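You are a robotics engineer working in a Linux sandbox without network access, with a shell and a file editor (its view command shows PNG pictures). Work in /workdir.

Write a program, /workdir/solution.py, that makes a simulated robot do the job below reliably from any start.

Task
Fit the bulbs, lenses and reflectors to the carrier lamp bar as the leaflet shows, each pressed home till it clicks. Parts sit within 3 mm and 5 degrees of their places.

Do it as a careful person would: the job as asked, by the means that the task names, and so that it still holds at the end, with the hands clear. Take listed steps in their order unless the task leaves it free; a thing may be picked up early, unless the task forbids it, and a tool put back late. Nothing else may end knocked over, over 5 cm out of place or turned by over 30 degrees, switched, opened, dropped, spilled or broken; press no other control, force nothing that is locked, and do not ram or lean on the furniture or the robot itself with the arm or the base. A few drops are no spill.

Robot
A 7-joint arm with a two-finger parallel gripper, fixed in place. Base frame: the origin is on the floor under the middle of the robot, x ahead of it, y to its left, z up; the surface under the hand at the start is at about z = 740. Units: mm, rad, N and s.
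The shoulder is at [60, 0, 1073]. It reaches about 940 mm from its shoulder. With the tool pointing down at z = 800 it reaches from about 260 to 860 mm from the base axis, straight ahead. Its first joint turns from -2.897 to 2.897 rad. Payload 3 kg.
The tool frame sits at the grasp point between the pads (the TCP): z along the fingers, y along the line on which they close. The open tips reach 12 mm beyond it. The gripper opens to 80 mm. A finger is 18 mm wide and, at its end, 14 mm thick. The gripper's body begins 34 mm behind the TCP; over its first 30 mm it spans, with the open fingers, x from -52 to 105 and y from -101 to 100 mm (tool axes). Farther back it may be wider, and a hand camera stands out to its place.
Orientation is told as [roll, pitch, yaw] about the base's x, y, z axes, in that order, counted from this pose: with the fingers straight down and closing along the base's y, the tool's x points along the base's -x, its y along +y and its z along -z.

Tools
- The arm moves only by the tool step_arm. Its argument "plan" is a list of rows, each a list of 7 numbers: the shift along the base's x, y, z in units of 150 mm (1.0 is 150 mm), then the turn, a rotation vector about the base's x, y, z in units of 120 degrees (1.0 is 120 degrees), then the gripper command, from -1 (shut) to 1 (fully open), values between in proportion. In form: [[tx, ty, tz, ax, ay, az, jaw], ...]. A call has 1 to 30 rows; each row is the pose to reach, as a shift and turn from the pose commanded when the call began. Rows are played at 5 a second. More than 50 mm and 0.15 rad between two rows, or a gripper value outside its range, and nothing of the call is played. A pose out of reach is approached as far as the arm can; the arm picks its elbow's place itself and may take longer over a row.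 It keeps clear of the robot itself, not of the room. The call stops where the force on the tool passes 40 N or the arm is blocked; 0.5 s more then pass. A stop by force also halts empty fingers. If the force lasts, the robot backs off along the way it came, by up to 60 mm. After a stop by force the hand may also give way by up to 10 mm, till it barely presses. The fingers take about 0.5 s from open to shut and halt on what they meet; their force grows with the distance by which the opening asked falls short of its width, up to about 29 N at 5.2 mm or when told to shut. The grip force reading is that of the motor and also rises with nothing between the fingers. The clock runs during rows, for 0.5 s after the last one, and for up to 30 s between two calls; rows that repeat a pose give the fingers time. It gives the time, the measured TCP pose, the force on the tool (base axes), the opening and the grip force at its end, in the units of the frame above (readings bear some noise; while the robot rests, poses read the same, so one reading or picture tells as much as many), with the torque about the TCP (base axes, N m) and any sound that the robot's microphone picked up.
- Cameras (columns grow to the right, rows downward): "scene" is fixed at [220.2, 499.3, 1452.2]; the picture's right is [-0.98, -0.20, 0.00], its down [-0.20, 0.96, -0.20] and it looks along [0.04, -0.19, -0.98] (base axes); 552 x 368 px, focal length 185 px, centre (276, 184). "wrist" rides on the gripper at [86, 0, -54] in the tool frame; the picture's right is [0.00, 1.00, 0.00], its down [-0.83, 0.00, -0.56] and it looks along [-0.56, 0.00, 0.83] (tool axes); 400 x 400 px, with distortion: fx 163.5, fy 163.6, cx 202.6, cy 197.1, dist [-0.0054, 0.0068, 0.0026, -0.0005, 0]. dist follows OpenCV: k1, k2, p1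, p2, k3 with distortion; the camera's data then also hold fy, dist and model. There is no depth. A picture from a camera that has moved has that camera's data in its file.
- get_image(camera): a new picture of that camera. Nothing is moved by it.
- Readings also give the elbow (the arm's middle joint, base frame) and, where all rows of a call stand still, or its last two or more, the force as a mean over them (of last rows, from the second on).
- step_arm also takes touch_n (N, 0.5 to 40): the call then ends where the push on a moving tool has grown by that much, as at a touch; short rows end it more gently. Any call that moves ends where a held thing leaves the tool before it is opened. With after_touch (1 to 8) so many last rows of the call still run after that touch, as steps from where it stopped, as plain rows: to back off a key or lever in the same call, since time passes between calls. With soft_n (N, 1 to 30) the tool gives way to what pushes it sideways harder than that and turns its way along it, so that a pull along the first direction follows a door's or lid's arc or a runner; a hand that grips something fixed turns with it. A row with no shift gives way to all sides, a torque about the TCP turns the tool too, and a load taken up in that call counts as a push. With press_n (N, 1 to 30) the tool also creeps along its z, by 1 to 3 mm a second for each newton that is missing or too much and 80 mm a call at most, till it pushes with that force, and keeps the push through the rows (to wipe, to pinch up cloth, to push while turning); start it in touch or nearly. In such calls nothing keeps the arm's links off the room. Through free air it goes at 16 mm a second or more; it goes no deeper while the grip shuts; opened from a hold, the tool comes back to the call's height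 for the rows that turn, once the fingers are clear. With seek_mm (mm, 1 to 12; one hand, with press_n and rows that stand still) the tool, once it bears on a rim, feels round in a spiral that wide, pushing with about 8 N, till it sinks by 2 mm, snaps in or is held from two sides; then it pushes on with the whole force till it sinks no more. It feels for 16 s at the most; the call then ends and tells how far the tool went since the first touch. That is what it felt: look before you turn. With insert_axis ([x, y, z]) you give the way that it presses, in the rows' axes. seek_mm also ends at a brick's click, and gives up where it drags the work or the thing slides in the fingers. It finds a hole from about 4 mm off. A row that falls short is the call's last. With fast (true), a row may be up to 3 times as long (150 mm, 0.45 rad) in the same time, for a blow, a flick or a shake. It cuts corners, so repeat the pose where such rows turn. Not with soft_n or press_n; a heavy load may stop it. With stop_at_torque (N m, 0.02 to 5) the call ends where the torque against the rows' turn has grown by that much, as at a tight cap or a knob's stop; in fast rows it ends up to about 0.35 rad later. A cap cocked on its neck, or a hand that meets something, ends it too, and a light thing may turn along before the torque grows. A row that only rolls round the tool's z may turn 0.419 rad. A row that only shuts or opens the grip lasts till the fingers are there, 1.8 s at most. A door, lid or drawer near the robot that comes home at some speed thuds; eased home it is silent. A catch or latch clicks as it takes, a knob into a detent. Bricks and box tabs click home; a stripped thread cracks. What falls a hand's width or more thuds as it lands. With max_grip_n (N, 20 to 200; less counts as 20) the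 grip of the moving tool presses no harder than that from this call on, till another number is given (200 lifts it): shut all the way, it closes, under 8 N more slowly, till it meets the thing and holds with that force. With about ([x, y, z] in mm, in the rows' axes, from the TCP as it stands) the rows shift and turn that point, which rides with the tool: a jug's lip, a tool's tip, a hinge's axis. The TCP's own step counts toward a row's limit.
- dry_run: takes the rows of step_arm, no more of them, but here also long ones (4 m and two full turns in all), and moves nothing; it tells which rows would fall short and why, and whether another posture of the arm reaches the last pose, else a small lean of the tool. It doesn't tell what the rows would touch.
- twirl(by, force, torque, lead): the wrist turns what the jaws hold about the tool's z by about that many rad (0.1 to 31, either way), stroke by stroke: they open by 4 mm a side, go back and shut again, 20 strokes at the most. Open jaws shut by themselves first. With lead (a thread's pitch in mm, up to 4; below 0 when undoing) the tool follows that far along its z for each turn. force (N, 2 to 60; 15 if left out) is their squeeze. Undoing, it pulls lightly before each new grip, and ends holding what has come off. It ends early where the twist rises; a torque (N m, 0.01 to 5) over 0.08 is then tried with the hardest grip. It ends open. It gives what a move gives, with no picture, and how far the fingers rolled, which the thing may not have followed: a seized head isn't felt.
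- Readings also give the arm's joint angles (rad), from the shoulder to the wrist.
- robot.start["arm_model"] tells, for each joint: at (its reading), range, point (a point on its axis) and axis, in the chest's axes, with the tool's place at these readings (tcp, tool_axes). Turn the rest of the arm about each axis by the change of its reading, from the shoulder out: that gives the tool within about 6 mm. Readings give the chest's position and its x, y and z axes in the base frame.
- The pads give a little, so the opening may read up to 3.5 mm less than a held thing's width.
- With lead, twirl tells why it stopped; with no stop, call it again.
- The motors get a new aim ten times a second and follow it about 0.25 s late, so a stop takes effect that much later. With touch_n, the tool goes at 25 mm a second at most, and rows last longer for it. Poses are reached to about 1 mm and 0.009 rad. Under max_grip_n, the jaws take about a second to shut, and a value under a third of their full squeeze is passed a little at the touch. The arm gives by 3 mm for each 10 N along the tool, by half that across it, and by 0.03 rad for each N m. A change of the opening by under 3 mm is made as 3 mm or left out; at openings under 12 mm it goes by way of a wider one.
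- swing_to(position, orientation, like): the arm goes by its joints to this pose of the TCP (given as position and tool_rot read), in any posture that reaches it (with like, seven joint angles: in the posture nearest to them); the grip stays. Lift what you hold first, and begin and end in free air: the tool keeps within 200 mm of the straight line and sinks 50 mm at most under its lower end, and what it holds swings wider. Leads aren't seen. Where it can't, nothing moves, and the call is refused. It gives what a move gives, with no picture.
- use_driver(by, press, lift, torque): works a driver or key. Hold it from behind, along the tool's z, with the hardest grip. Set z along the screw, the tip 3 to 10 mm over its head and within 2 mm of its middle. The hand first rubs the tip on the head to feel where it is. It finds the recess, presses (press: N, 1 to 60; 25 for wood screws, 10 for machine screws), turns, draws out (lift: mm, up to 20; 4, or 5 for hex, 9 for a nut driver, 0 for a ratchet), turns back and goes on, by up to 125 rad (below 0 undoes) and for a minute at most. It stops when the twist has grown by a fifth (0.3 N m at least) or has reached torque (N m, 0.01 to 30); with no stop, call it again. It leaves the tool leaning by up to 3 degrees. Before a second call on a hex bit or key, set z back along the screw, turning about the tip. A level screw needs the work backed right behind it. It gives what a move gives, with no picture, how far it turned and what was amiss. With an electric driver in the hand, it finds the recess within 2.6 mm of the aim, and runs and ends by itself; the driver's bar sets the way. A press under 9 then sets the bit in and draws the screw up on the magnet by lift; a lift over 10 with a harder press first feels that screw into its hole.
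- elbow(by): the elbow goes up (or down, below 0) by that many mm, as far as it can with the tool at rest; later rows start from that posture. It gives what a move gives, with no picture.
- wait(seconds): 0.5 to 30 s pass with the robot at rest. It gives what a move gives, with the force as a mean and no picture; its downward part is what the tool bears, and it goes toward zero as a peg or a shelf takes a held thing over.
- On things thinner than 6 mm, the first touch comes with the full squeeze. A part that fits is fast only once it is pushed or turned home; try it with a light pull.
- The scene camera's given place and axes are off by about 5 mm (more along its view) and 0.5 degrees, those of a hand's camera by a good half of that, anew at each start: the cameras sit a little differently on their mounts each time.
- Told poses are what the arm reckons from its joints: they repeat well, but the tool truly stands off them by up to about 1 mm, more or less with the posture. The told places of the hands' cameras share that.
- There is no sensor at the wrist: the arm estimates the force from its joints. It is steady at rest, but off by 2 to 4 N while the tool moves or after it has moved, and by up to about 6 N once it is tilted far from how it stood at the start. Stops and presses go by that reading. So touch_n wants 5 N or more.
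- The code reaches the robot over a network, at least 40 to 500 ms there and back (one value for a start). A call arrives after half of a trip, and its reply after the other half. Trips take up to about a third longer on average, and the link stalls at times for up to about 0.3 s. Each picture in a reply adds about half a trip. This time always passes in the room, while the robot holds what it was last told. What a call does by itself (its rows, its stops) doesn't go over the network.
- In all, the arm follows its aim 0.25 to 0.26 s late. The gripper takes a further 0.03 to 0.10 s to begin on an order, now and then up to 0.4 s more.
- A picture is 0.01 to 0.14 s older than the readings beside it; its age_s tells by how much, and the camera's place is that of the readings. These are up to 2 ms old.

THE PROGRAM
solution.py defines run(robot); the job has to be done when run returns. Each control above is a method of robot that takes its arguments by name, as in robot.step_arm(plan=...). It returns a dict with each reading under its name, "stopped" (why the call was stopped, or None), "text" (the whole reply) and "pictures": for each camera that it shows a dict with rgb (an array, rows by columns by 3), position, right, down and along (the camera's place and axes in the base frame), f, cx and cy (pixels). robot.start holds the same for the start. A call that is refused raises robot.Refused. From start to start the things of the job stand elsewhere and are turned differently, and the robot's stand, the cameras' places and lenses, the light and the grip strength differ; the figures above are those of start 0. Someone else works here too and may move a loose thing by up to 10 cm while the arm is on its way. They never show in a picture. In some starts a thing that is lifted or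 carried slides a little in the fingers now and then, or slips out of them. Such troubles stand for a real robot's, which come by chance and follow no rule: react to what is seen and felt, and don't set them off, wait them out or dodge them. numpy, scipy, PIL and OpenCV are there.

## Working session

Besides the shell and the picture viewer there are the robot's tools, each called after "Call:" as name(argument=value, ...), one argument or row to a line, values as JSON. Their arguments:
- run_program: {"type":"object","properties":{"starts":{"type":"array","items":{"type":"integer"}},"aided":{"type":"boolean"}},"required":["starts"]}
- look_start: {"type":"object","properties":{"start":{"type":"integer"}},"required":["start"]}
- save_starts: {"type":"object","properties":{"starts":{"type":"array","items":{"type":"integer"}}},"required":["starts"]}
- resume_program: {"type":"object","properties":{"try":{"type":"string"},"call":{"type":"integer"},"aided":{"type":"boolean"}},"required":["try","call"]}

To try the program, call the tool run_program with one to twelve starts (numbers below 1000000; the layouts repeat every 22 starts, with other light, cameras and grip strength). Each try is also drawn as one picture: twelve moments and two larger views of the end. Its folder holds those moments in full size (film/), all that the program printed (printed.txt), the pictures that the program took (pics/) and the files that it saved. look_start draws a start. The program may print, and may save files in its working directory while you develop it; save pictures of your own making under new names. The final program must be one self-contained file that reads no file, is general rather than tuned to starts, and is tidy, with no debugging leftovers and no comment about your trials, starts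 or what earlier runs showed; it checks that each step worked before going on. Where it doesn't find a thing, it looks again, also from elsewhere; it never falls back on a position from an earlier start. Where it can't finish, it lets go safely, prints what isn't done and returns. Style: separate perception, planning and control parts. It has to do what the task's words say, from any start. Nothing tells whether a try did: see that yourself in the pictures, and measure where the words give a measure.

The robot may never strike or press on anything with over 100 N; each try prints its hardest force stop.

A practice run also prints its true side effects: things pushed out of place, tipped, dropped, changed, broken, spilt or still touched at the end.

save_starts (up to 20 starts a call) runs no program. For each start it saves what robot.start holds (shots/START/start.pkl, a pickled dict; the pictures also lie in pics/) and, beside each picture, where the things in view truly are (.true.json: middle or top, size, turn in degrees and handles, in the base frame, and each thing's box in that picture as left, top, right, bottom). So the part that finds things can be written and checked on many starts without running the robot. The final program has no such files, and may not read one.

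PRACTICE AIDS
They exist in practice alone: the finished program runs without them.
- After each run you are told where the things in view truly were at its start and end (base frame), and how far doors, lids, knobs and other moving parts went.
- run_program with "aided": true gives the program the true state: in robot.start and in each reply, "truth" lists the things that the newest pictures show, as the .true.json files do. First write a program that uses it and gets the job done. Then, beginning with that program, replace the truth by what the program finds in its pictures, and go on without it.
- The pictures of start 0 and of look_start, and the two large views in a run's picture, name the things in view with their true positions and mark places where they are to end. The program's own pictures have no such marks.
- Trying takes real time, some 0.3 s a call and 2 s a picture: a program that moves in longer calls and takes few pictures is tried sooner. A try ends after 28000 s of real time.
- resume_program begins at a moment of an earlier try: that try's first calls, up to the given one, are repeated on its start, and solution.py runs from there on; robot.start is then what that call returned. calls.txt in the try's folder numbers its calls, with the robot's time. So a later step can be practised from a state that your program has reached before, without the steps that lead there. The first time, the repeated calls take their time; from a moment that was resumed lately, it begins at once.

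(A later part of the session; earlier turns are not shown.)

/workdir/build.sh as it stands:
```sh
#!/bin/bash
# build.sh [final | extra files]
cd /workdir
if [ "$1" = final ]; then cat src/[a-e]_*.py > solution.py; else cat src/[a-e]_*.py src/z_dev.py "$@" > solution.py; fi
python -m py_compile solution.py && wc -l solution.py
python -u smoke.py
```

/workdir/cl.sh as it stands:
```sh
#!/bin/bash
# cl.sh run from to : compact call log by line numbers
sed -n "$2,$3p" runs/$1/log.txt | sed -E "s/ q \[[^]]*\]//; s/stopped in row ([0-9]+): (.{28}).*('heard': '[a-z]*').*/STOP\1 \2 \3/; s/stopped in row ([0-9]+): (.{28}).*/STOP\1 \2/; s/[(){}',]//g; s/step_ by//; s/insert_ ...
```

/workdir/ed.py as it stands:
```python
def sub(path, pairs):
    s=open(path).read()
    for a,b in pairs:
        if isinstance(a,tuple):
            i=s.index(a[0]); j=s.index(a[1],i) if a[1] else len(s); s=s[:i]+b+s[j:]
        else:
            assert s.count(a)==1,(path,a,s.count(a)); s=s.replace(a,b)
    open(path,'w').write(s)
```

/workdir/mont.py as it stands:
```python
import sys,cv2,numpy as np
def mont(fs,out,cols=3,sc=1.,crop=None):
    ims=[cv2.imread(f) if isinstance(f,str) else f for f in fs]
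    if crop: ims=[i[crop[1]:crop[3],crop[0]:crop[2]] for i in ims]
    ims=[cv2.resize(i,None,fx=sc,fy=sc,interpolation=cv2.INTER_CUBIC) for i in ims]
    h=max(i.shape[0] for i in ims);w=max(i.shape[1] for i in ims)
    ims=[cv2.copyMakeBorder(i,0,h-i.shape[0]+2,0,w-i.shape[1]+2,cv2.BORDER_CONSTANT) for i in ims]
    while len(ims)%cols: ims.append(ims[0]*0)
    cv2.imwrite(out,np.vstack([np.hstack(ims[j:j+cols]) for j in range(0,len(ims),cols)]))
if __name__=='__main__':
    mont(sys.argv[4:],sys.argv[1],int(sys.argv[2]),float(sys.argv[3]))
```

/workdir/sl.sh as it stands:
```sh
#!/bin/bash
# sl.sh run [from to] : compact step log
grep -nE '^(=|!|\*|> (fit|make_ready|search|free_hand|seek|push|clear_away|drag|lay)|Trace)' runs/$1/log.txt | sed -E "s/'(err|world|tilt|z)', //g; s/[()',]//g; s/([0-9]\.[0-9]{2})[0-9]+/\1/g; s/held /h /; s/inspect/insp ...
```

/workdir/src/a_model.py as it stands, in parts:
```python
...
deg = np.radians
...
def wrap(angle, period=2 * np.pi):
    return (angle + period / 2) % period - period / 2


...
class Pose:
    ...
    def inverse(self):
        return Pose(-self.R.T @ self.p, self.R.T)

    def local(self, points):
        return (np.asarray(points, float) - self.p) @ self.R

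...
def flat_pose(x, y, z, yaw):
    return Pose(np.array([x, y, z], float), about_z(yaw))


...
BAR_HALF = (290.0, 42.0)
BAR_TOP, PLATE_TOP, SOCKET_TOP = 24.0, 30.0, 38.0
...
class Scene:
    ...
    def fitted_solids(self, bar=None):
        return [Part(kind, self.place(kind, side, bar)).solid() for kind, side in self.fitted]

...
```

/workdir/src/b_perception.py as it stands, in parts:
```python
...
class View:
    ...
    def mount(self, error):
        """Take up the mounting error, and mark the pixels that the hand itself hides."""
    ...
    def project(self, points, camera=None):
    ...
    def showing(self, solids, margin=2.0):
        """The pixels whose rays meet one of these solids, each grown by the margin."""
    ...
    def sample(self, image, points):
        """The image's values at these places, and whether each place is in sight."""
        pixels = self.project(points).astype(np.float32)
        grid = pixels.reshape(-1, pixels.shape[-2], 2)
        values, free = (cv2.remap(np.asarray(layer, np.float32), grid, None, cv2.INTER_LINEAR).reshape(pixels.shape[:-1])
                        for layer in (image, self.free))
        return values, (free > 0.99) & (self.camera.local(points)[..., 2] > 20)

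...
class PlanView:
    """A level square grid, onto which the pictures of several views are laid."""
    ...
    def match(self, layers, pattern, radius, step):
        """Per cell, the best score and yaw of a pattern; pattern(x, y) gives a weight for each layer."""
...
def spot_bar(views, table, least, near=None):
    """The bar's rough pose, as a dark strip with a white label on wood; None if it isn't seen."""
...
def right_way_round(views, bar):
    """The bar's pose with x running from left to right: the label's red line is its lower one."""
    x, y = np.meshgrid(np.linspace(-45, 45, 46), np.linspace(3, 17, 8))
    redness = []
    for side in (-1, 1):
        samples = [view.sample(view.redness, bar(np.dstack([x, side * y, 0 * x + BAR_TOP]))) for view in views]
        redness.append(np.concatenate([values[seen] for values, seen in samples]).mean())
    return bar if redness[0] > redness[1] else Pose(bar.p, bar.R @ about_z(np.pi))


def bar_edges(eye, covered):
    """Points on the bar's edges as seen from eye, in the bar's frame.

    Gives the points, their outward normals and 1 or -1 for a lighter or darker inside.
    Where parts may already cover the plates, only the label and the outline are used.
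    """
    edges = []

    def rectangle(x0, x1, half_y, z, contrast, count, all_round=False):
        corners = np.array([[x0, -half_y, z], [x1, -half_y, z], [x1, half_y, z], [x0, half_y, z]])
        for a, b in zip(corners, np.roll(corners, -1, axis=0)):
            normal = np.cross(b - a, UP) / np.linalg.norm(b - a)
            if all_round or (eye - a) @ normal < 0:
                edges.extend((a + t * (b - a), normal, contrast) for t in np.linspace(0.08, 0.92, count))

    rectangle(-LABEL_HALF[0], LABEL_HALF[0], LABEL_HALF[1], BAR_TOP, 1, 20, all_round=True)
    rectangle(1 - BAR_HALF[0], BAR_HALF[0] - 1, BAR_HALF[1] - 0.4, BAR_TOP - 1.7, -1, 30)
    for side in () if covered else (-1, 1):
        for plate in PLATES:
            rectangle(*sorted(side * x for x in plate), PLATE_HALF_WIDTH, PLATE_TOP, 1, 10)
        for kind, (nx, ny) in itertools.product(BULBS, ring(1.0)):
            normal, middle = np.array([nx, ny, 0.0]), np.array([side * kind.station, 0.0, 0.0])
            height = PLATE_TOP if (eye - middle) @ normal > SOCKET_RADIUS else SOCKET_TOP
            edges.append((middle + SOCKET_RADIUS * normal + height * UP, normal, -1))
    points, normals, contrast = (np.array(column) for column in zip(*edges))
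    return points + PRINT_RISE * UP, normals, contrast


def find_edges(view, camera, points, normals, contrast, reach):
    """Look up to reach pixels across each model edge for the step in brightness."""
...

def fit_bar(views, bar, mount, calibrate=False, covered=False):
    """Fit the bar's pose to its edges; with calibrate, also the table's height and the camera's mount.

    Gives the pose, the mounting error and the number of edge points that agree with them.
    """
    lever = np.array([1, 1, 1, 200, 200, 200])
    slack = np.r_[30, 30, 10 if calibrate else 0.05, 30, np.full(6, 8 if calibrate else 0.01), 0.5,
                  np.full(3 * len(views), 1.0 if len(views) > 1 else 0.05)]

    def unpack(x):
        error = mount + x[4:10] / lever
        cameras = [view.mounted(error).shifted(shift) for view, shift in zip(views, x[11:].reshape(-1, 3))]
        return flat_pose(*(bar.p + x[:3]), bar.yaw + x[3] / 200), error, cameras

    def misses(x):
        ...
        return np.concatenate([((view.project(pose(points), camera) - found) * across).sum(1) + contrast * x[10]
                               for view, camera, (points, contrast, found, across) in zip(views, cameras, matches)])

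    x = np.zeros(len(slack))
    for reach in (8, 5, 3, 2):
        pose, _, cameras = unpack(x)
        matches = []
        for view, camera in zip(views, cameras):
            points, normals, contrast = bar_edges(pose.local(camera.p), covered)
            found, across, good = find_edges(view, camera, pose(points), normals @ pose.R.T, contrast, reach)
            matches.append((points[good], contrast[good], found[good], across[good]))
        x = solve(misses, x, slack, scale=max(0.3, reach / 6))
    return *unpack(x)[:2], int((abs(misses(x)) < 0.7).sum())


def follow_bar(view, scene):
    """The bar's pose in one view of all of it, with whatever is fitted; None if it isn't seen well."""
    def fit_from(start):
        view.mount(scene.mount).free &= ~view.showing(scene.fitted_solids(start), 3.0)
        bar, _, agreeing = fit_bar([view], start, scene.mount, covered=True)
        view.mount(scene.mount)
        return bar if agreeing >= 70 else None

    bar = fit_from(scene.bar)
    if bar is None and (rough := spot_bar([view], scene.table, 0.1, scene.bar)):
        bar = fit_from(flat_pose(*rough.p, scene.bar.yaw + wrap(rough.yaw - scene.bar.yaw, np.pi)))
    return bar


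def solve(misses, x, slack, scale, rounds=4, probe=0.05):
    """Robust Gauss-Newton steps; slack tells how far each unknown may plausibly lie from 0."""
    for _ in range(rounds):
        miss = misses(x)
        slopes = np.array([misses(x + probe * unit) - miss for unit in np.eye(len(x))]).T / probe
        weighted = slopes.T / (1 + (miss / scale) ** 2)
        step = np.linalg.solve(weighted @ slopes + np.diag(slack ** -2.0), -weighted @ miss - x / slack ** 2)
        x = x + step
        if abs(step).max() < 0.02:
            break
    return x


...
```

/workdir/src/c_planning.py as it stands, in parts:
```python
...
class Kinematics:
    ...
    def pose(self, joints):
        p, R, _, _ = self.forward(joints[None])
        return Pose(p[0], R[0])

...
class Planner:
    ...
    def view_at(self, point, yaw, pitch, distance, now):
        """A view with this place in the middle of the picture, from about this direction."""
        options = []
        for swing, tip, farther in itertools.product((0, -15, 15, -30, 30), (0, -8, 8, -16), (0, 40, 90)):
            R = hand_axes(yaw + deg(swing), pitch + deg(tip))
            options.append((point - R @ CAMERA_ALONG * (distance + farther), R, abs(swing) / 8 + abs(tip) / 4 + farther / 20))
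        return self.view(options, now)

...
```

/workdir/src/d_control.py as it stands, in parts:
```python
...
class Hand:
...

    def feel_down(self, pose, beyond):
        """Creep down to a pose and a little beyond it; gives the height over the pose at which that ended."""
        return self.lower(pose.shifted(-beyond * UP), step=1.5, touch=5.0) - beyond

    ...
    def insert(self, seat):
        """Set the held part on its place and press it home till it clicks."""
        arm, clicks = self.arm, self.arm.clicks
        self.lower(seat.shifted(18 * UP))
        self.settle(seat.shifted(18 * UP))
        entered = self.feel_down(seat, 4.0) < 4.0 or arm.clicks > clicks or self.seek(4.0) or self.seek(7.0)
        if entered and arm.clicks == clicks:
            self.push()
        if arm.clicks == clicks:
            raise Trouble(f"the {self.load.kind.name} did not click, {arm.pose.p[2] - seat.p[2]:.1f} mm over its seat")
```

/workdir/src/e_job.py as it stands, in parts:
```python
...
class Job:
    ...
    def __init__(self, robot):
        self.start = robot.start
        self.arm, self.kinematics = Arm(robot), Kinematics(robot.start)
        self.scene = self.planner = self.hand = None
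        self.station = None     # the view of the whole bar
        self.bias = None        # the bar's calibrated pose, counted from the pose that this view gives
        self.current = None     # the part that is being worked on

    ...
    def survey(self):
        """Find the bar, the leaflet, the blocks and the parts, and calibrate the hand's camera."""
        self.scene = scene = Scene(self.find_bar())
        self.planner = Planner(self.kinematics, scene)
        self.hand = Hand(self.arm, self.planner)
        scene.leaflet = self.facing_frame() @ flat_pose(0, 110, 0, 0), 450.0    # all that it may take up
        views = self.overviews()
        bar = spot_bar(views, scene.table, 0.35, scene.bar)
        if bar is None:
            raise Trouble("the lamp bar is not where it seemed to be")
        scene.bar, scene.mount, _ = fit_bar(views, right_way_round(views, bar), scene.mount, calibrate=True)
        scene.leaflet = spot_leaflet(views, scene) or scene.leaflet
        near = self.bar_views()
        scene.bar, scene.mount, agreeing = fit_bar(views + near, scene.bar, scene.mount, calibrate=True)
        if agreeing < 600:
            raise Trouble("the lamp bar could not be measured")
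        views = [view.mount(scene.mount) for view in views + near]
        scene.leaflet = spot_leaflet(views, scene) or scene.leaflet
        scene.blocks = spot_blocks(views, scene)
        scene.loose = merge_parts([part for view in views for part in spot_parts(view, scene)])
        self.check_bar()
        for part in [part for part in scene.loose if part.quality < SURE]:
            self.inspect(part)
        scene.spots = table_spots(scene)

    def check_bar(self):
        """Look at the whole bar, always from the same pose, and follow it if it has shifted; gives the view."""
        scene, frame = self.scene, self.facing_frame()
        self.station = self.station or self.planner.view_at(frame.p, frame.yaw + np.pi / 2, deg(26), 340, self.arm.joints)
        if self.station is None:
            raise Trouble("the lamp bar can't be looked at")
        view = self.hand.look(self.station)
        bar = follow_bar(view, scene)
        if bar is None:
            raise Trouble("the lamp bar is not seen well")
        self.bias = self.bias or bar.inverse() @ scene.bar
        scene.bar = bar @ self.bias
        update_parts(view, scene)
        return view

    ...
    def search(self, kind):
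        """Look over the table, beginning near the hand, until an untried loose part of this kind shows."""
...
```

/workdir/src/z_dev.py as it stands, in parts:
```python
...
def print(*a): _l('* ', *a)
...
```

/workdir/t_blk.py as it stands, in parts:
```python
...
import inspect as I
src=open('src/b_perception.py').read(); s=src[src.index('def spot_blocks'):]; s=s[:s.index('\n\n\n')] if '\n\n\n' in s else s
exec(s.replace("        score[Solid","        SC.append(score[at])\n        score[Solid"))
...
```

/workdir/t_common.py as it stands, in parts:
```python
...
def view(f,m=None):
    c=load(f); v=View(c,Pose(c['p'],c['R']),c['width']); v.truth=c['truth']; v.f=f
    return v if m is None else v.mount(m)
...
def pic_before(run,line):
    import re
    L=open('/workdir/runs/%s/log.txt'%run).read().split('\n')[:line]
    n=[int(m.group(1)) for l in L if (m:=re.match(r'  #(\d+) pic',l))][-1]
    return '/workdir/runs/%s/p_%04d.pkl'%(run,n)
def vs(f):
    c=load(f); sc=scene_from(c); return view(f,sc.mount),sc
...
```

Call:
run_program(
  starts=[51,54],
  aided=true,
)

```text
start 51: the program ran to its end; ended at 987 s after 661 calls; force stops 0; side effects: none; picture: runs/016_start51/film.png
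truly, at the start (base frame, mm): carrier lamp bar middle [377.0, 448.0, 759.0], turned -45.0 degrees; small bulb middle [431.0, 538.0, 747.0], turned -86.0 degrees; large bulb middle [332.0, 385.0, 750.0], turned -43.0 degrees; amber bulb middle [147.0, 393.0, 749.0], turned -87.0 degrees; small bulb middle [367.0, 362.0, 747.0], turned 122.0 degrees; large bulb middle [479.0, 482.0, 749.0], turned 95.0 degrees; amber bulb middle [319.0, 240.0, 749.0], turned 109.0 degrees; round reflector middle [163.0, 786.0, 746.0], turned 119.0 degrees; red lens middle [18.0, 594.0, 765.0], turned 108.0 degrees; amber lens middle [-14.0, 772.0, 765.0], turned 64.0 degrees; round reflector middle [685.0, 245.0, 746.0], turned 53.0 degrees; red lens middle [427.0, 157.0, 765.0], turned -104.0 degrees; amber lens middle [673.0, 131.0, 765.0], turned 133.0 degrees; bulb block middle [356.0, 285.0, 747.0], turned -45.0 degrees; bulb block middle [214.0, 426.0, 747.0], turned -45.0 degrees; leaflet middle [593.0, 599.0, 873.0], turned -37.0 degrees
truly, at the end (base frame, mm): carrier lamp bar middle [376.0, 444.0, 759.0], turned -45.0 degrees; round reflector middle [308.0, 512.0, 770.0], turned 68.0 degrees; red lens middle [252.0, 566.0, 789.0], turned 135.0 degrees; amber lens middle [195.0, 623.0, 789.0], turned 136.0 degrees; round reflector middle [444.0, 377.0, 770.0], turned 158.0 degrees; red lens middle [500.0, 322.0, 789.0], turned -45.0 degrees; amber lens middle [557.0, 265.0, 789.0], turned 135.0 degrees; bulb block middle [214.0, 426.0, 747.0], turned -45.0 degrees; bulb block middle [356.0, 285.0, 747.0], turned -45.0 degrees; leaflet middle [593.0, 599.0, 873.0], turned -37.0 degrees
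12 fitted; calls 661 sim 987 cpu 61

start 54: the program ran to its end; ended at 1122 s after 705 calls; force stops 1, the hardest at 40 N; side effects: none; picture: runs/016_start54/film.png
truly, at the start (base frame, mm): carrier lamp bar middle [683.0, -100.0, 759.0], turned -90.0 degrees; small bulb middle [766.0, 192.0, 747.0], turned -115.0 degrees; large bulb middle [491.0, -108.0, 749.0], turned 117.0 degrees; amber bulb middle [605.0, -5.0, 749.0], turned 91.0 degrees; amber bulb middle [801.0, -300.0, 749.0], turned -91.0 degrees; round reflector middle [485.0, 30.0, 746.0], turned -148.0 degrees; red lens middle [529.0, 224.0, 765.0], turned -87.0 degrees; amber lens middle [701.0, 303.0, 765.0], turned 53.0 degrees; round reflector middle [644.0, -457.0, 746.0], turned -95.0 degrees; red lens middle [475.0, -201.0, 765.0], turned -76.0 degrees; amber lens middle [888.0, -307.0, 765.0], turned -19.0 degrees; bulb block middle [553.0, -200.0, 747.0], turned -90.0 degrees
truly, at the end (base frame, mm): carrier lamp bar middle [680.0, -100.0, 759.0], turned -91.0 degrees; round reflector middle [681.0, -4.0, 770.0], turned -58.0 degrees; red lens middle [682.0, 74.0, 789.0], turned -91.0 degrees; amber lens middle [683.0, 155.0, 789.0], turned 89.0 degrees; round reflector middle [679.0, -196.0, 770.0], turned -48.0 degrees; red lens middle [678.0, -274.0, 789.0], turned -91.0 degrees; amber lens middle [677.0, -355.0, 789.0], turned -91.0 degrees; leaflet middle [904.0, -11.0, 873.0], turned -90.0 degrees; bulb block middle [553.0, 0.0, 747.0], turned -90.0 degrees; bulb block middle [553.0, -200.0, 747.0], turned -90.0 degrees
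12 fitted; calls 705 sim 1122 cpu 60
```

```bash
cd /workdir; cp -r src src_v2; cat > summ.py <<'E'
# compact summary of runs: summ.py runs...
import sys,re,numpy as np
for d in sys.argv[1:]:
    L=open(d.rstrip('/')+'/log.txt').read().split('\n'); out=[]; felt=[]; bar=[]; ins=[]
    for i,l in enumerate(L,1):
        if l.startswith('* ') and 'All parts' not in l: out.append('\n    %d:%s\n   '%(i,l[2:110]))
        elif l.startswith('> lay'): out.append('m')
        elif l.startswith('> drag'): out.append('D')
        elif l.startswith('> seek'): out.append('s')
        elif l.startswith('> push'): out.append('p')
        elif l.startswith('> clear'): out.append('C')
        elif l.startswith('= insert'): out.append('|')
        elif l.startswith('= inspect False'): out.append('(x%d)'%i)
        elif l.startswith('Trace'): out.append('CRASH%d'%i)
        elif 'thud' in l: out.append('THUD%d'%i)
        elif 'REFUSED' in l: out.append('R%d'%i)
        elif re.search(r'stopped',l) and 'touch_n' not in l and 'seek' not in l: out.append('STOP%d'%i)
        if (m:=re.match(r"= bar .*'err', \[(.*?), (.*?)\], (.*?)\)",l)): bar.append([float(x) for x in m.groups()])
        if (m:=re.match(r"= inspect True.*'err', \[(.*?), (.*?),",l)): ins.append(np.hypot(*[float(x) for x in m.groups()]))
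    print(d.split('/')[1],''.join(out),*(['bar',np.abs(bar).max(0)] if bar else []),*(['insp %.1f'%max(ins)] if ins else []))
E
python summ.py runs/016*; grep -h "= felt" runs/016_start51/log.txt | tr -d '\n=felt'; echo; grep -h "= bar" runs/016_start54/log.txt | cut -c1-80 | head -14
```

```text
016_start51 R15R19mp|ms|mp|mp|msp|mp|ssp|p|sp|sp|
    778: right amber lens: the lamp bar is not seen well
   
    785: right amber lens: the lamp bar is not seen well
   sp|p|
    893: right reflector: the lamp bar is not seen well
   
    900: right reflector: the lamp bar is not seen well
   
    907: right reflector: the lamp bar is not seen well
   
    914: right reflector: the lamp bar is not seen well
   
    921: right reflector: the lamp bar is not seen well
   
    928: right reflector: the lamp bar is not seen well
   
    935: right reflector: the lamp bar is not seen well
   
    942: right reflector: the lamp bar is not seen well
   
    949: right reflector: the lamp bar is not seen well
   
    956: right reflector: the lamp bar is not seen well
   
    963: right reflector: the lamp bar is not seen well
   
    970: right reflector: the lamp bar is not seen well
   
    977: right reflector: the lamp bar is not seen well
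   
    984: right reflector: the lamp bar is not seen well
   
    991: right reflector: the lamp bar is not seen well
   
    998: right reflector: the lamp bar is not seen well
   
    1000: Stopped: the right reflector could not be fitted.
    bar [1.   1.   1.57] insp 1.6
016_start54 mp|mp|mp|mp|mp|mR558p|p|p|p|CDmsp|sp|p|
    947: right reflector: the lamp bar is not seen well
   
    954: right reflector: the lamp bar is not seen well
   
    961: right reflector: the lamp bar is not seen well
   
    968: right reflector: the lamp bar is not seen well
   
    975: right reflector: the lamp bar is not seen well
   
    982: right reflector: the lamp bar is not seen well
   
    989: right reflector: the lamp bar is not seen well
   
    996: right reflector: the lamp bar is not seen well
   
    1003: right reflector: the lamp bar is not seen well
   
    1010: right reflector: the lamp bar is not seen well
   
    1017: right reflector: the lamp bar is not seen well
   
    1024: right reflector: the lamp bar is not seen well
   
    1031: right reflector: the lamp bar is not seen well
   
    1038: right reflector: the lamp bar is not seen well
   
    1045: right reflector: the lamp bar is not seen well
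   
    1052: right reflector: the lamp bar is not seen well
   
    1054: Stopped: the right reflector could not be fitted.
    bar [0.8 0.4 0.3] insp 1.4
  1.1  0.6  0.6  1.2  0.9  1.0  0.5  6.9  1.0  1.2  0.5  1.2  1.0  1.3  0.6  1.2  0.9  0.5  0.5  4.1  1.0  0.7  0.7  1.8  5.4  1.3  0.9  7.8  6.2  6.2  0.9  2.8
= bar [682.7, -100.3] -90.01 ('err', [0.3, -0.3], -0.01) 12
= bar [682.6, -100.8] -90.0 ('err', [0.8, -0.4], 0.0) 11
= bar [682.8, -100.5] -89.94 ('err', [0.5, -0.2], 0.06) 10
= bar [682.6, -100.5] -90.22 ('err', [0.5, -0.4], -0.22) 9
= bar [682.7, -100.5] -90.01 ('err', [0.5, -0.3], -0.01) 8
= bar [682.7, -100.7] -90.05 ('err', [0.7, -0.3], -0.05) 7
= bar [683.0, -100.8] -90.01 ('err', [0.8, -0.0], -0.01) 6
= bar [682.7, -100.7] -90.06 ('err', [0.7, -0.3], -0.06) 5
= bar [682.8, -100.7] -89.84 ('err', [0.7, -0.2], 0.16) 4
= bar [682.9, -100.8] -89.7 ('err', [0.8, -0.1], 0.3) 3
= bar [681.2, -100.7] -90.07 ('err', [0.7, 0.2], -0.07) 2
= bar [680.0, -100.8] -90.82 ('err', [0.8, -0.0], 0.18) 1
```

```bash
cd /workdir; export OMP_NUM_THREADS=1 OPENBLAS_NUM_THREADS=1; grep -n "= bar" runs/016_start51/log.txt | cut -c1-80 | head -14; ./cl.sh 016_start51 12 22; ./cl.sh 016_start54 555 562; cat > t_bar2.py <<'E'
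from t_common import *
ims=[]
for a in sys.argv[1:]:
    run,line=a.split(':'); v,sc=vs(pic_before(run,int(line))); im=cv2.resize(np.clip(v.rgb[...,::-1],0,255).astype(np.uint8),None,fx=3,fy=3,interpolation=cv2.INTER_CUBIC)
    t=[t for t in v.truth if 'carrier' in t['name']][0]
    bar=sc.bar; v.free&=~v.showing(sc.fitted_solids(bar),3.0)
    P,N,C=bar_edges(bar.local(v.camera.p),True); f,ac,good=find_edges(v,v.camera,bar(P),N@bar.R.T,C,3)
    for p,q,g in zip(v.project(bar(P)),f,good):
        cv2.circle(im,tuple(int(x) for x in p*3+1),1,(0,255,0) if g else (0,0,255),-1)
        if g: cv2.circle(im,tuple(int(x) for x in q*3+1),1,(255,0,255),-1)
    ims.append(im[420:800]); print(fit_bar([v],bar,sc.mount,covered=True)[2])
cv2.imwrite('v/a.png',np.vstack(ims))
E
python t_bar2.py 016_start51:778 016_start51:893 016_start54:947
```

```text
39:= bar [376.9, 447.1] -45.03 ('err', [0.6, -0.7], -0.03) 12
128:= bar [376.7, 447.1] -45.6 ('err', [0.4, -0.9], -0.6) 11
211:= bar [377.0, 446.9] -45.28 ('err', [0.8, -0.8], -0.28) 10
300:= bar [376.8, 446.9] -45.29 ('err', [0.6, -1.0], -0.29) 9
395:= bar [377.1, 447.2] -45.24 ('err', [0.6, -0.6], -0.24) 8
485:= bar [376.9, 447.1] -45.24 ('err', [0.6, -0.7], -0.24) 7
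576:= bar [377.1, 447.1] -45.06 ('err', [0.7, -0.5], -0.06) 6
627:= bar [376.3, 444.0] -44.81 ('err', [0.9, -0.5], 0.19) 5
675:= bar [376.5, 444.7] -43.66 ('err', [0.6, 0.1], 1.34) 4
727:= bar [376.1, 444.6] -43.86 ('err', [0.4, -0.2], 0.14) 3
791:= bar [376.5, 444.0] -43.43 ('err', [1.0, -0.4], 1.57) 2
840:= bar [376.1, 443.7] -44.74 ('err', [0.3, -0.1], 0.26) 1
  #10 13s swing dq 0.04  p [47.5 629.5 1030.0] F [1.1 -1.2 -0.2] w 79.9  
  #12 pic
> travel cost 0.0 [165.6 515.3 864.0] z [0.33 0.33 -0.88] 80.0
  #13 swing_to REFUSED it found no way there; nothing moved
  #14 17s swing dq 0.03  p [54.3 617.7 946.8] F [-1.4 -0.1 1.0] w 79.9  
  #15 19s swing dq 0.05  p [79.2 591.4 886.1] F [0.0 -0.7 -1.1] w 79.9  
  #16 20s swing dq 0.04  p [118.4 555.9 857.8] F [-0.1 -1.7 0.2] w 79.9  
  #17 swing_to REFUSED it found no way there; nothing moved
  #18 21s  [47.2 -40.6 6.2]  p [165.6 515.7 863.6] F [0.7 -0.8 -0.9] w 79.9  
  #20 pic
> travel cost 0.0 [301.2 520.9 868.7] z [0.05 -0.07 -1.0] 80.0
= held lifted small bulb [-0.2 -0.5 -0.4] world [-0.6 0.3 0.2] tilt 89
> travel cost 1.3 [676.5 -245.4 794.8] z [0.45 -0.54 -0.71] 22
  #391 631s swing dq 0.03  p [559.8 -268.3 941.8] F [-0.8 -0.5 -1.7] w 12.4  
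  #392 swing_to REFUSED it found no way there; nothing moved
  #393 632s swing dq 0.03  p [597.8 -278.0 918.6] F [-1.5 -0.3 -1.7] w 12.2  
  #394 634s swing dq 0.03  p [629.5 -279.1 893.9] F [-1.1 -0.4 -1.2] w 12.2  
  #395 635s swing dq 0.04  p [655.6 -268.3 869.1] F [-0.4 -1.8 -0.7] w 12.2  
  #396 637s swing dq 0.02  p [676.4 -245.5 841.8] F [-0.8 -1.7 -1.3] w 12.2  
68
60
58
```

View /workdir/v/a.png

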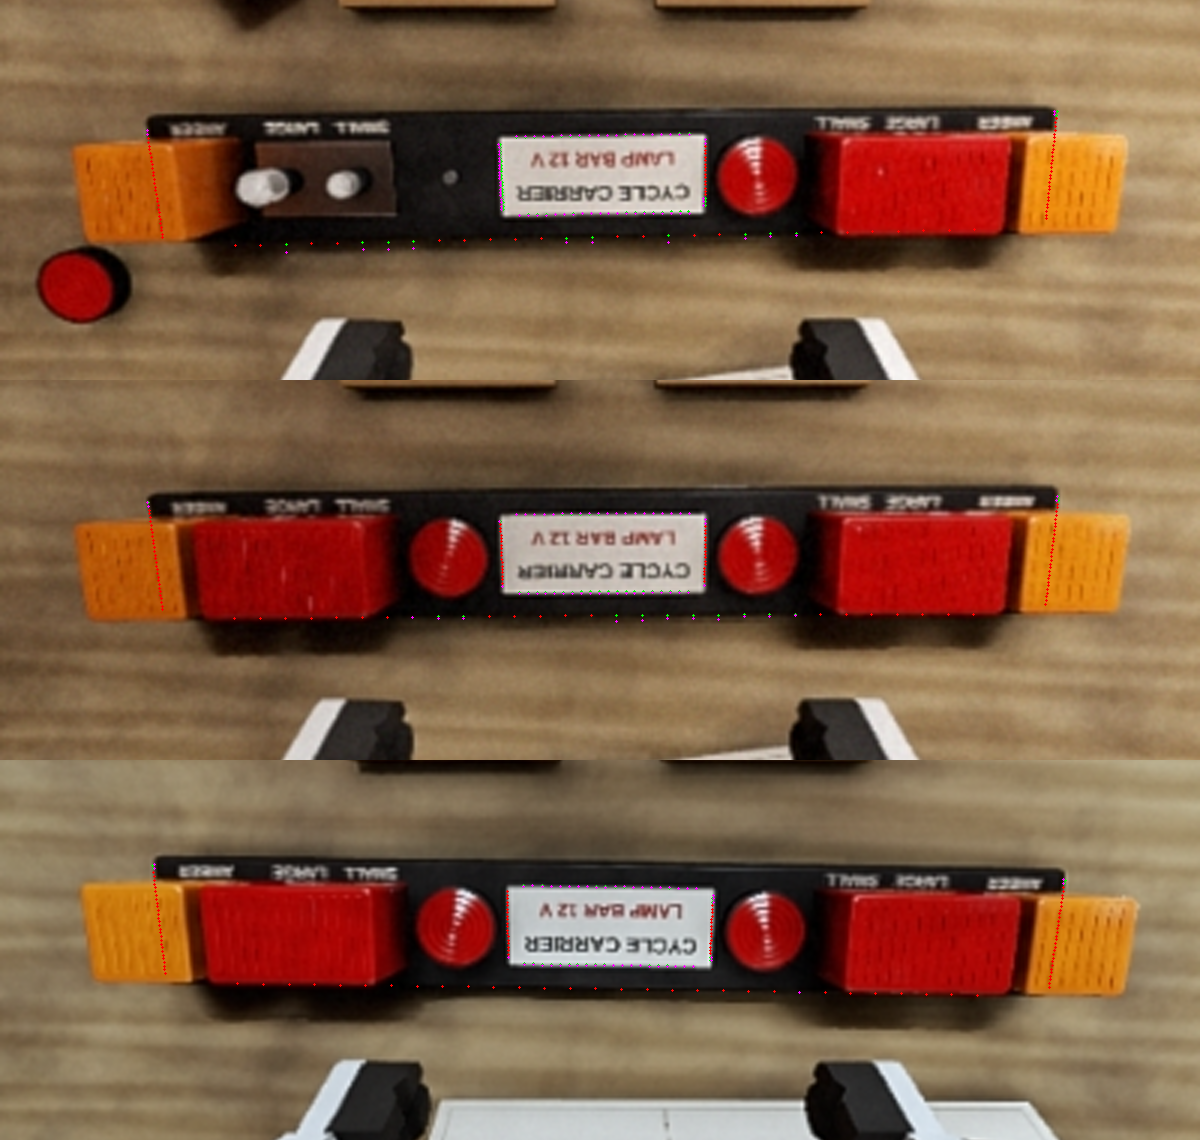

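```bash
cd /workdir; export OMP_NUM_THREADS=1 OPENBLAS_NUM_THREADS=1; python - <<'E'
from ed import sub
sub('src/b_perception.py',[
('def bar_edges(eye, covered):','def bar_edges(eye):'),
('''    Where parts may already cover the plates, only the label and the outline are used.
''',''),
('for side in () if covered else (-1, 1):','for side in (-1, 1):'),
('''def fit_bar(views, bar, mount, calibrate=False, covered=False):
    """Fit the bar's pose to its edges; with calibrate, also the table's height and the camera's mount.''','''def fit_bar(views, bar, mount):
    """Fit the bar's pose, the table's height and the camera's mount to the bar's edges.'''),
(('    slack = np.r_[30, 30, 10 if','\n    def unpack'),'    slack = np.r_[30, 30, 10, 30, np.full(6, 8), 0.5, np.ones(3 * len(views))]\n'),
('bar_edges(pose.local(camera.p), covered)','bar_edges(pose.local(camera.p))'),
(('def follow_bar','def solve('),'''class BarTracker:
    """Follows the bar by comparing what shows of its top with a first picture from the same pose."""

    def __init__(self, view, bar):
        self.points = PlanView(flat_pose(0, 0, BAR_TOP, 0), np.add(BAR_HALF, 3), 1.5).points
        self.first, self.seen = view.sample(view.grey, bar(self.points))

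    def align(self, view, scene, bar):
        """The pose near this one in which both pictures agree best, and their correlation."""
        def pattern(image):
            fine, coarse = (cv2.GaussianBlur(image * shown, (0, 0), width) / (cv2.GaussianBlur(shown, (0, 0), width) + 1e-6)
                            for width in (blur, 4 * blur))
            return (fine - coarse)[shown > 0] / 20

        def moved(x):
            return bar @ flat_pose(x[0], x[1], 0, x[2] / 200)

        def look(pose):
            return view.sample(view.grey, pose(self.points))[0]

        for blur in (5.0, 2.5, 0.7):
            covered, seen = view.sample(view.showing(scene.fitted_solids(bar), 3.0), bar(self.points))
            shown = (self.seen & seen & (covered == 0)).astype(np.float32)
            if shown.mean() < 0.1:
                return bar, 0.0
            bar = moved(solve(lambda x: pattern(look(moved(x)) - self.first), np.zeros(3), np.full(3, 30.0),
                              scale=1.0, rounds=8, probe=0.4))
        return bar, float(np.corrcoef(pattern(look(bar)), pattern(self.first))[0, 1])

    def follow(self, view, scene):
        """The bar's pose now, or None if it isn't seen well."""
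        bar, match = self.align(view, scene, scene.bar)
        if match < 0.75 and (rough := spot_bar([view], scene.table, 0.1, scene.bar)):
            yaw = scene.bar.yaw + wrap(rough.yaw - scene.bar.yaw, np.pi)
            bar, match = self.align(view, scene, flat_pose(*rough.p, yaw))
        return bar if match >= 0.75 else None


'''),
])
sub('src/e_job.py',[
("        self.bias = None        # the bar's calibrated pose, counted from the pose that this view gives\n","        self.tracker = None\n"),
('scene.mount, calibrate=True)\n        scene.leaflet','scene.mount)\n        scene.leaflet'),('scene.mount, calibrate=True)\n        if','scene.mount)\n        if'),
("        self.station = self.station or self.planner.view_at(frame.p, frame.yaw + np.pi / 2, deg(26), 340, self.arm.joints)\n",
 "        self.station = self.station or self.planner.view_at(frame([0, 35, 0]), frame.yaw + np.pi / 2, deg(26), 340,\n                                                            self.arm.joints)\n"),
("        bar = follow_bar(view, scene)\n","        self.tracker = self.tracker or BarTracker(view, scene.bar)\n        bar = self.tracker.follow(view, scene)\n"),
("        self.bias = self.bias or bar.inverse() @ scene.bar\n        scene.bar = bar @ self.bias\n","        scene.bar = bar\n"),
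])
E
cat > t_bar2.py <<'E'
from t_common import *
for run in sys.argv[1:]:
    L=open('runs/%s/log.txt'%run).read().split('\n'); tr=None; last=None; rng=np.random.default_rng(0)
    for i,l in enumerate(L,1):
        if l.startswith('= bar') or 'TROUBLE in check_bar' in l:
            v,sc=vs(pic_before(run,i))
            if last==len(sc.fitted): continue
            last=len(sc.fitted); tr=tr or BarTracker(v,sc.bar); t0=time.time(); b,m=tr.align(v,sc,sc.bar); dt=time.time()-t0
            t=[t for t in v.truth if 'carrier' in t['name']][0]; F=[x for x in v.truth if x['name']=='amber lens' and x['centre'][2]>780]
            b2,m2=tr.align(v,sc,b@flat_pose(*rng.uniform(-8,8,2),0,rng.uniform(-.03,.03)))
            sc.bar=b@flat_pose(*rng.uniform(-60,60,2),0,rng.uniform(-.3,.3)); b3=tr.follow(v,sc)
            print(last,b.p[:2].round(2),'%.2f'%np.degrees(b.yaw),'m %.2f'%m,t['centre'][:2],t['yaw'],[abs(b.local(x['centre'])[:2]).round(1).tolist() for x in F],'again %.2f'%np.linalg.norm(b2([250,0,0])-b([250,0,0])),b3 and '%.2f'%np.linalg.norm(b3([250,0,0])-b([250,0,0])),'%.1fs'%dt)
E
python t_bar2.py 016_start51 016_start54
```

```text
0 [376.91 447.09] -45.03 m 1.00 [377.0, 448.0] -45.0 [] again 0.00 0.00 0.1s
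1 [376.71 447.09] -44.98 m 0.97 [377.0, 448.0] -45.0 [] again 0.00 0.00 0.1s
2 [376.99 446.87] -45.07 m 0.97 [377.0, 448.0] -45.0 [] again 0.00 0.00 0.1s
3 [376.95 447.03] -45.10 m 0.99 [377.0, 448.0] -45.0 [] again 0.00 0.00 0.1s
4 [377.06 447.12] -45.05 m 0.98 [377.0, 448.0] -45.0 [] again 0.00 0.00 0.1s
5 [376.98 447.21] -45.04 m 0.98 [377.0, 448.0] -45.0 [] again 0.00 0.00 0.2s
6 [377.18 447.12] -45.07 m 0.98 [377.0, 448.0] -45.0 [] again 0.00 0.00 0.1s
7 [376.56 444.12] -44.56 m 0.97 [376.0, 445.0] -45.0 [[255.6, 0.8]] again 0.00 0.00 0.2s
8 [376.43 444.55] -44.52 m 0.98 [376.0, 445.0] -45.0 [[255.2, 0.7]] again 0.00 0.00 0.2s
9 [376.08 444.36] -44.50 m 0.98 [376.0, 445.0] -44.0 [[255.1, 0.2]] again 0.00 0.00 0.2s
10 [376.37 444.07] -44.54 m 0.98 [376.0, 445.0] -45.0 [[254.8, 0.3], [254.4, 0.5]] again 0.00 0.00 0.2s
11 [376.37 443.75] -44.57 m 0.97 [376.0, 444.0] -45.0 [[255.0, 0.4], [254.1, 0.8]] again 0.00 0.00 0.2s
12 [376.11 443.62] -44.68 m 0.97 [376.0, 444.0] -45.0 [[254.9, 0.2], [254.2, 0.2]] again 0.00 0.01 0.3s
0 [ 682.73 -100.31] -90.01 m 1.00 [683.0, -100.0] -90.0 [] again 0.00 0.00 0.1s
1 [ 682.64 -100.78] -90.02 m 0.96 [683.0, -100.0] -90.0 [] again 0.00 0.00 0.2s
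2 [ 682.98 -100.6 ] -90.01 m 0.95 [683.0, -100.0] -90.0 [] again 0.00 0.00 0.1s
3 [ 682.87 -100.54] -89.99 m 0.98 [683.0, -100.0] -90.0 [] again 0.00 0.00 0.1s
4 [ 682.74 -100.53] -90.02 m 0.96 [683.0, -100.0] -90.0 [] again 0.00 0.00 0.2s
5 [ 682.74 -100.69] -90.00 m 0.99 [683.0, -100.0] -90.0 [] again 0.00 0.00 0.1s
6 [ 683.17 -100.74] -90.07 m 0.96 [683.0, -100.0] -90.0 [] again 0.00 0.00 0.2s
7 [ 682.86 -100.7 ] -90.00 m 0.96 [683.0, -100.0] -90.0 [[255.7, 0.1]] again 0.00 0.00 0.2s
8 [ 682.8  -100.65] -89.98 m 0.98 [683.0, -100.0] -90.0 [[255.7, 0.3]] again 0.00 0.00 0.1s
9 [ 682.93 -100.74] -90.00 m 0.98 [683.0, -100.0] -90.0 [[255.7, 0.1]] again 0.00 0.00 0.1s
10 [ 681.05 -100.51] -90.46 m 0.98 [681.0, -100.0] -90.0 [[255.5, 0.1], [254.5, 0.0]] again 0.00 0.00 0.2s
11 [ 679.86 -100.76] -90.71 m 0.98 [680.0, -100.0] -91.0 [[255.8, 0.0], [254.3, 0.3]] again 0.00 0.00 0.2s
12 [ 679.96 -100.68] -90.73 m 0.98 [680.0, -100.0] -91.0 [[255.7, 0.2], [254.3, 0.3]] again 0.00 0.00 0.2s
```

```bash
cd /workdir; export OMP_NUM_THREADS=1 OPENBLAS_NUM_THREADS=1; ./build.sh; ./sl.sh 016_start51 | awk -F: '$1>577 && $1<890' | grep -v "bar\|fit \|search" | cut -c1-120; ./cl.sh 016_start51 604 622
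```

```text
1830 solution.py
smoke ok: swing_to
583:= insp True amber lens [-12.6 772.7 764.6] q0.95 [1.4 0.7 -0.4] 1 0
595:= h lifted amber lens [1.9 0.5 -0.5] [-1.3 -1.5 0.5] 0
599:= h moved amber lens [0.9 0.5 -0.2] [0.3 -1.0 0.2] 0
605:= felt 5.4
606:> seek 4.0
608:> seek 7.0
610:> push
618:= insert amber lens off [-3.1 -3.0 -0.1]
634:= insp True red lens [18.5 594.1 764.6] q0.97 [0.5 0.1 -0.4] 0 0
646:= h lifted red lens [0.6 0.2 -0.3] [-0.0 -0.6 0.3] 0
651:= h moved red lens [-0.4 -0.0 -0.4] [-0.3 0.3 0.4] 0
658:= felt 1.3
659:> push
666:= insert red lens off [-0.5 0.2 -0.2]
682:= insp True reflector [163.5 785.3 745.6] q0.96 [0.5 -0.7 -0.4] 61 0
694:= felt 0.9
699:= h lifted reflector [-0.1 -0.2 0.6] [-0.1 0.2 -0.6] 0
703:= h moved reflector [-0.2 0.1 0.5] [-0.2 0.0 -0.5] 0
709:= felt 7.8
710:> seek 4.0
712:> push
718:= insert reflector off [1.1 0.8 1.5]
734:= insp True amber lens [673.7 131.0 764.6] q0.94 [0.7 0.0 -0.4] 0 0
746:= h lifted amber lens [1.2 0.2 0.2] [-0.7 1.0 -0.2] 0
750:= h moved amber lens [0.4 0.5 -0.1] [0.1 0.6 0.1] 0
757:= felt 6.2
758:> seek 4.0
760:> push
767:= insert amber lens off [-1.5 -3.0 -0.0]
779:> free_hand
786:> free_hand
798:= insp True red lens [427.8 156.9 764.6] q0.97 [0.8 -0.1 -0.4] 0 0
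810:= h lifted red lens [-0.4 -0.2 -0.3] [0.3 0.4 0.3] 0
815:= h moved red lens [-0.4 -0.4 -0.2] [-0.0 0.5 0.2] 0
821:= felt 6.2
822:> seek 4.0
824:> push
831:= insert red lens off [-2.7 -2.2 -0.1]
847:= insp True reflector [685.9 245.0 745.6] q0.92 [0.9 0.0 -0.4] -53 0
857:= felt 0.9
863:= h lifted reflector [0.8 0.5 1.2] [-0.9 0.1 -1.2] 0
868:= h moved reflector [0.7 0.2 0.6] [0.3 -0.7 -0.6] 0
874:= felt 2.8
875:> push
882:= insert reflector off [-0.1 1.0 1.2]
  #423 634s  [0.1 0.5 -9.8] touch_n: 5.0 p [196.9 627.1 805.2] F [0.2 -0.4 -1.1] w 54.0 STOP4 the force on the tool change
= felt 5.4
> seek 4.0
  #424 651s  [0.0 0.0 0.0] press_n: 14.0 seek_mm: 4.0 p [195.1 626.0 800.9] F [0.1 -3.3 5.7] w 54.0  the tool went since the first touch: [-1.3 -2.2 -0.2]
> seek 7.0
  #425 656s  [0.0 0.0 0.0] press_n: 14.0 seek_mm: 7.0 p [194.0 623.5 801.2] F [0.5 -0.1 -0.2] w 54.0 STOP3 it sank and bears again or 
> push
  #426 657s  [-0.0 -0.0 -2.2]  p [194.0 623.8 801.1] F [0.2 -1.3 3.7] w 54.0  
  #427 658s  [-0.0 -0.0 -2.2]  p [194.0 624.2 800.8] F [-0.1 -2.2 7.0] w 54.0  
  #428 659s  [-0.0 -0.0 -2.2]  p [193.8 624.2 800.7] F [0.5 -1.9 10.3] w 54.0  
  #429 660s  [-0.0 -0.0 -2.2]  p [194.0 624.4 800.5] F [-0.9 -4.5 14.5] w 54.0  
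  #430 661s  [-0.0 -0.0 -2.2]  p [193.8 624.4 800.4] F [-0.1 -5.7 18.3] w 54.0  
  #431 662s  [-0.0 -0.0 -2.2]  p [194.0 624.5 799.7] F [-1.4 -5.9 23.3] w 54.0  heard: snap
  #432 663s  [0.0 0.0 10.7]  p [194.0 624.5 799.7] F [-0.1 1.7 3.0] w 54.0  
= insert amber lens off [-3.1 -3.0 -0.1]
  #433 664s  [0.0 0.0 0.0]  p [193.9 623.4 798.6] F [-0.6 -0.9 -0.2] w 62.1  
  #434 666s  [0.0 0.0 47.1]  p [193.5 622.7 845.1] F [-0.9 0.1 -1.5] w 62.1  
> confirm amber lens -1
> check_bar
```

```bash
cd /workdir; export OMP_NUM_THREADS=1 OPENBLAS_NUM_THREADS=1; python - <<'E'
from ed import sub
sub('src/d_control.py',[
('def feel_down(self, pose, beyond):','def feel_down(self, pose, beyond, touch=5.0):'),
('step=1.5, touch=5.0) - beyond','step=1.5, touch=touch) - beyond'),
('self.feel_down(seat, 4.0) < 4.0','self.feel_down(seat, 4.0, touch=9.0) < 4.0'),
])
E
./build.sh
```

```text
1830 solution.py
smoke ok: swing_to
```

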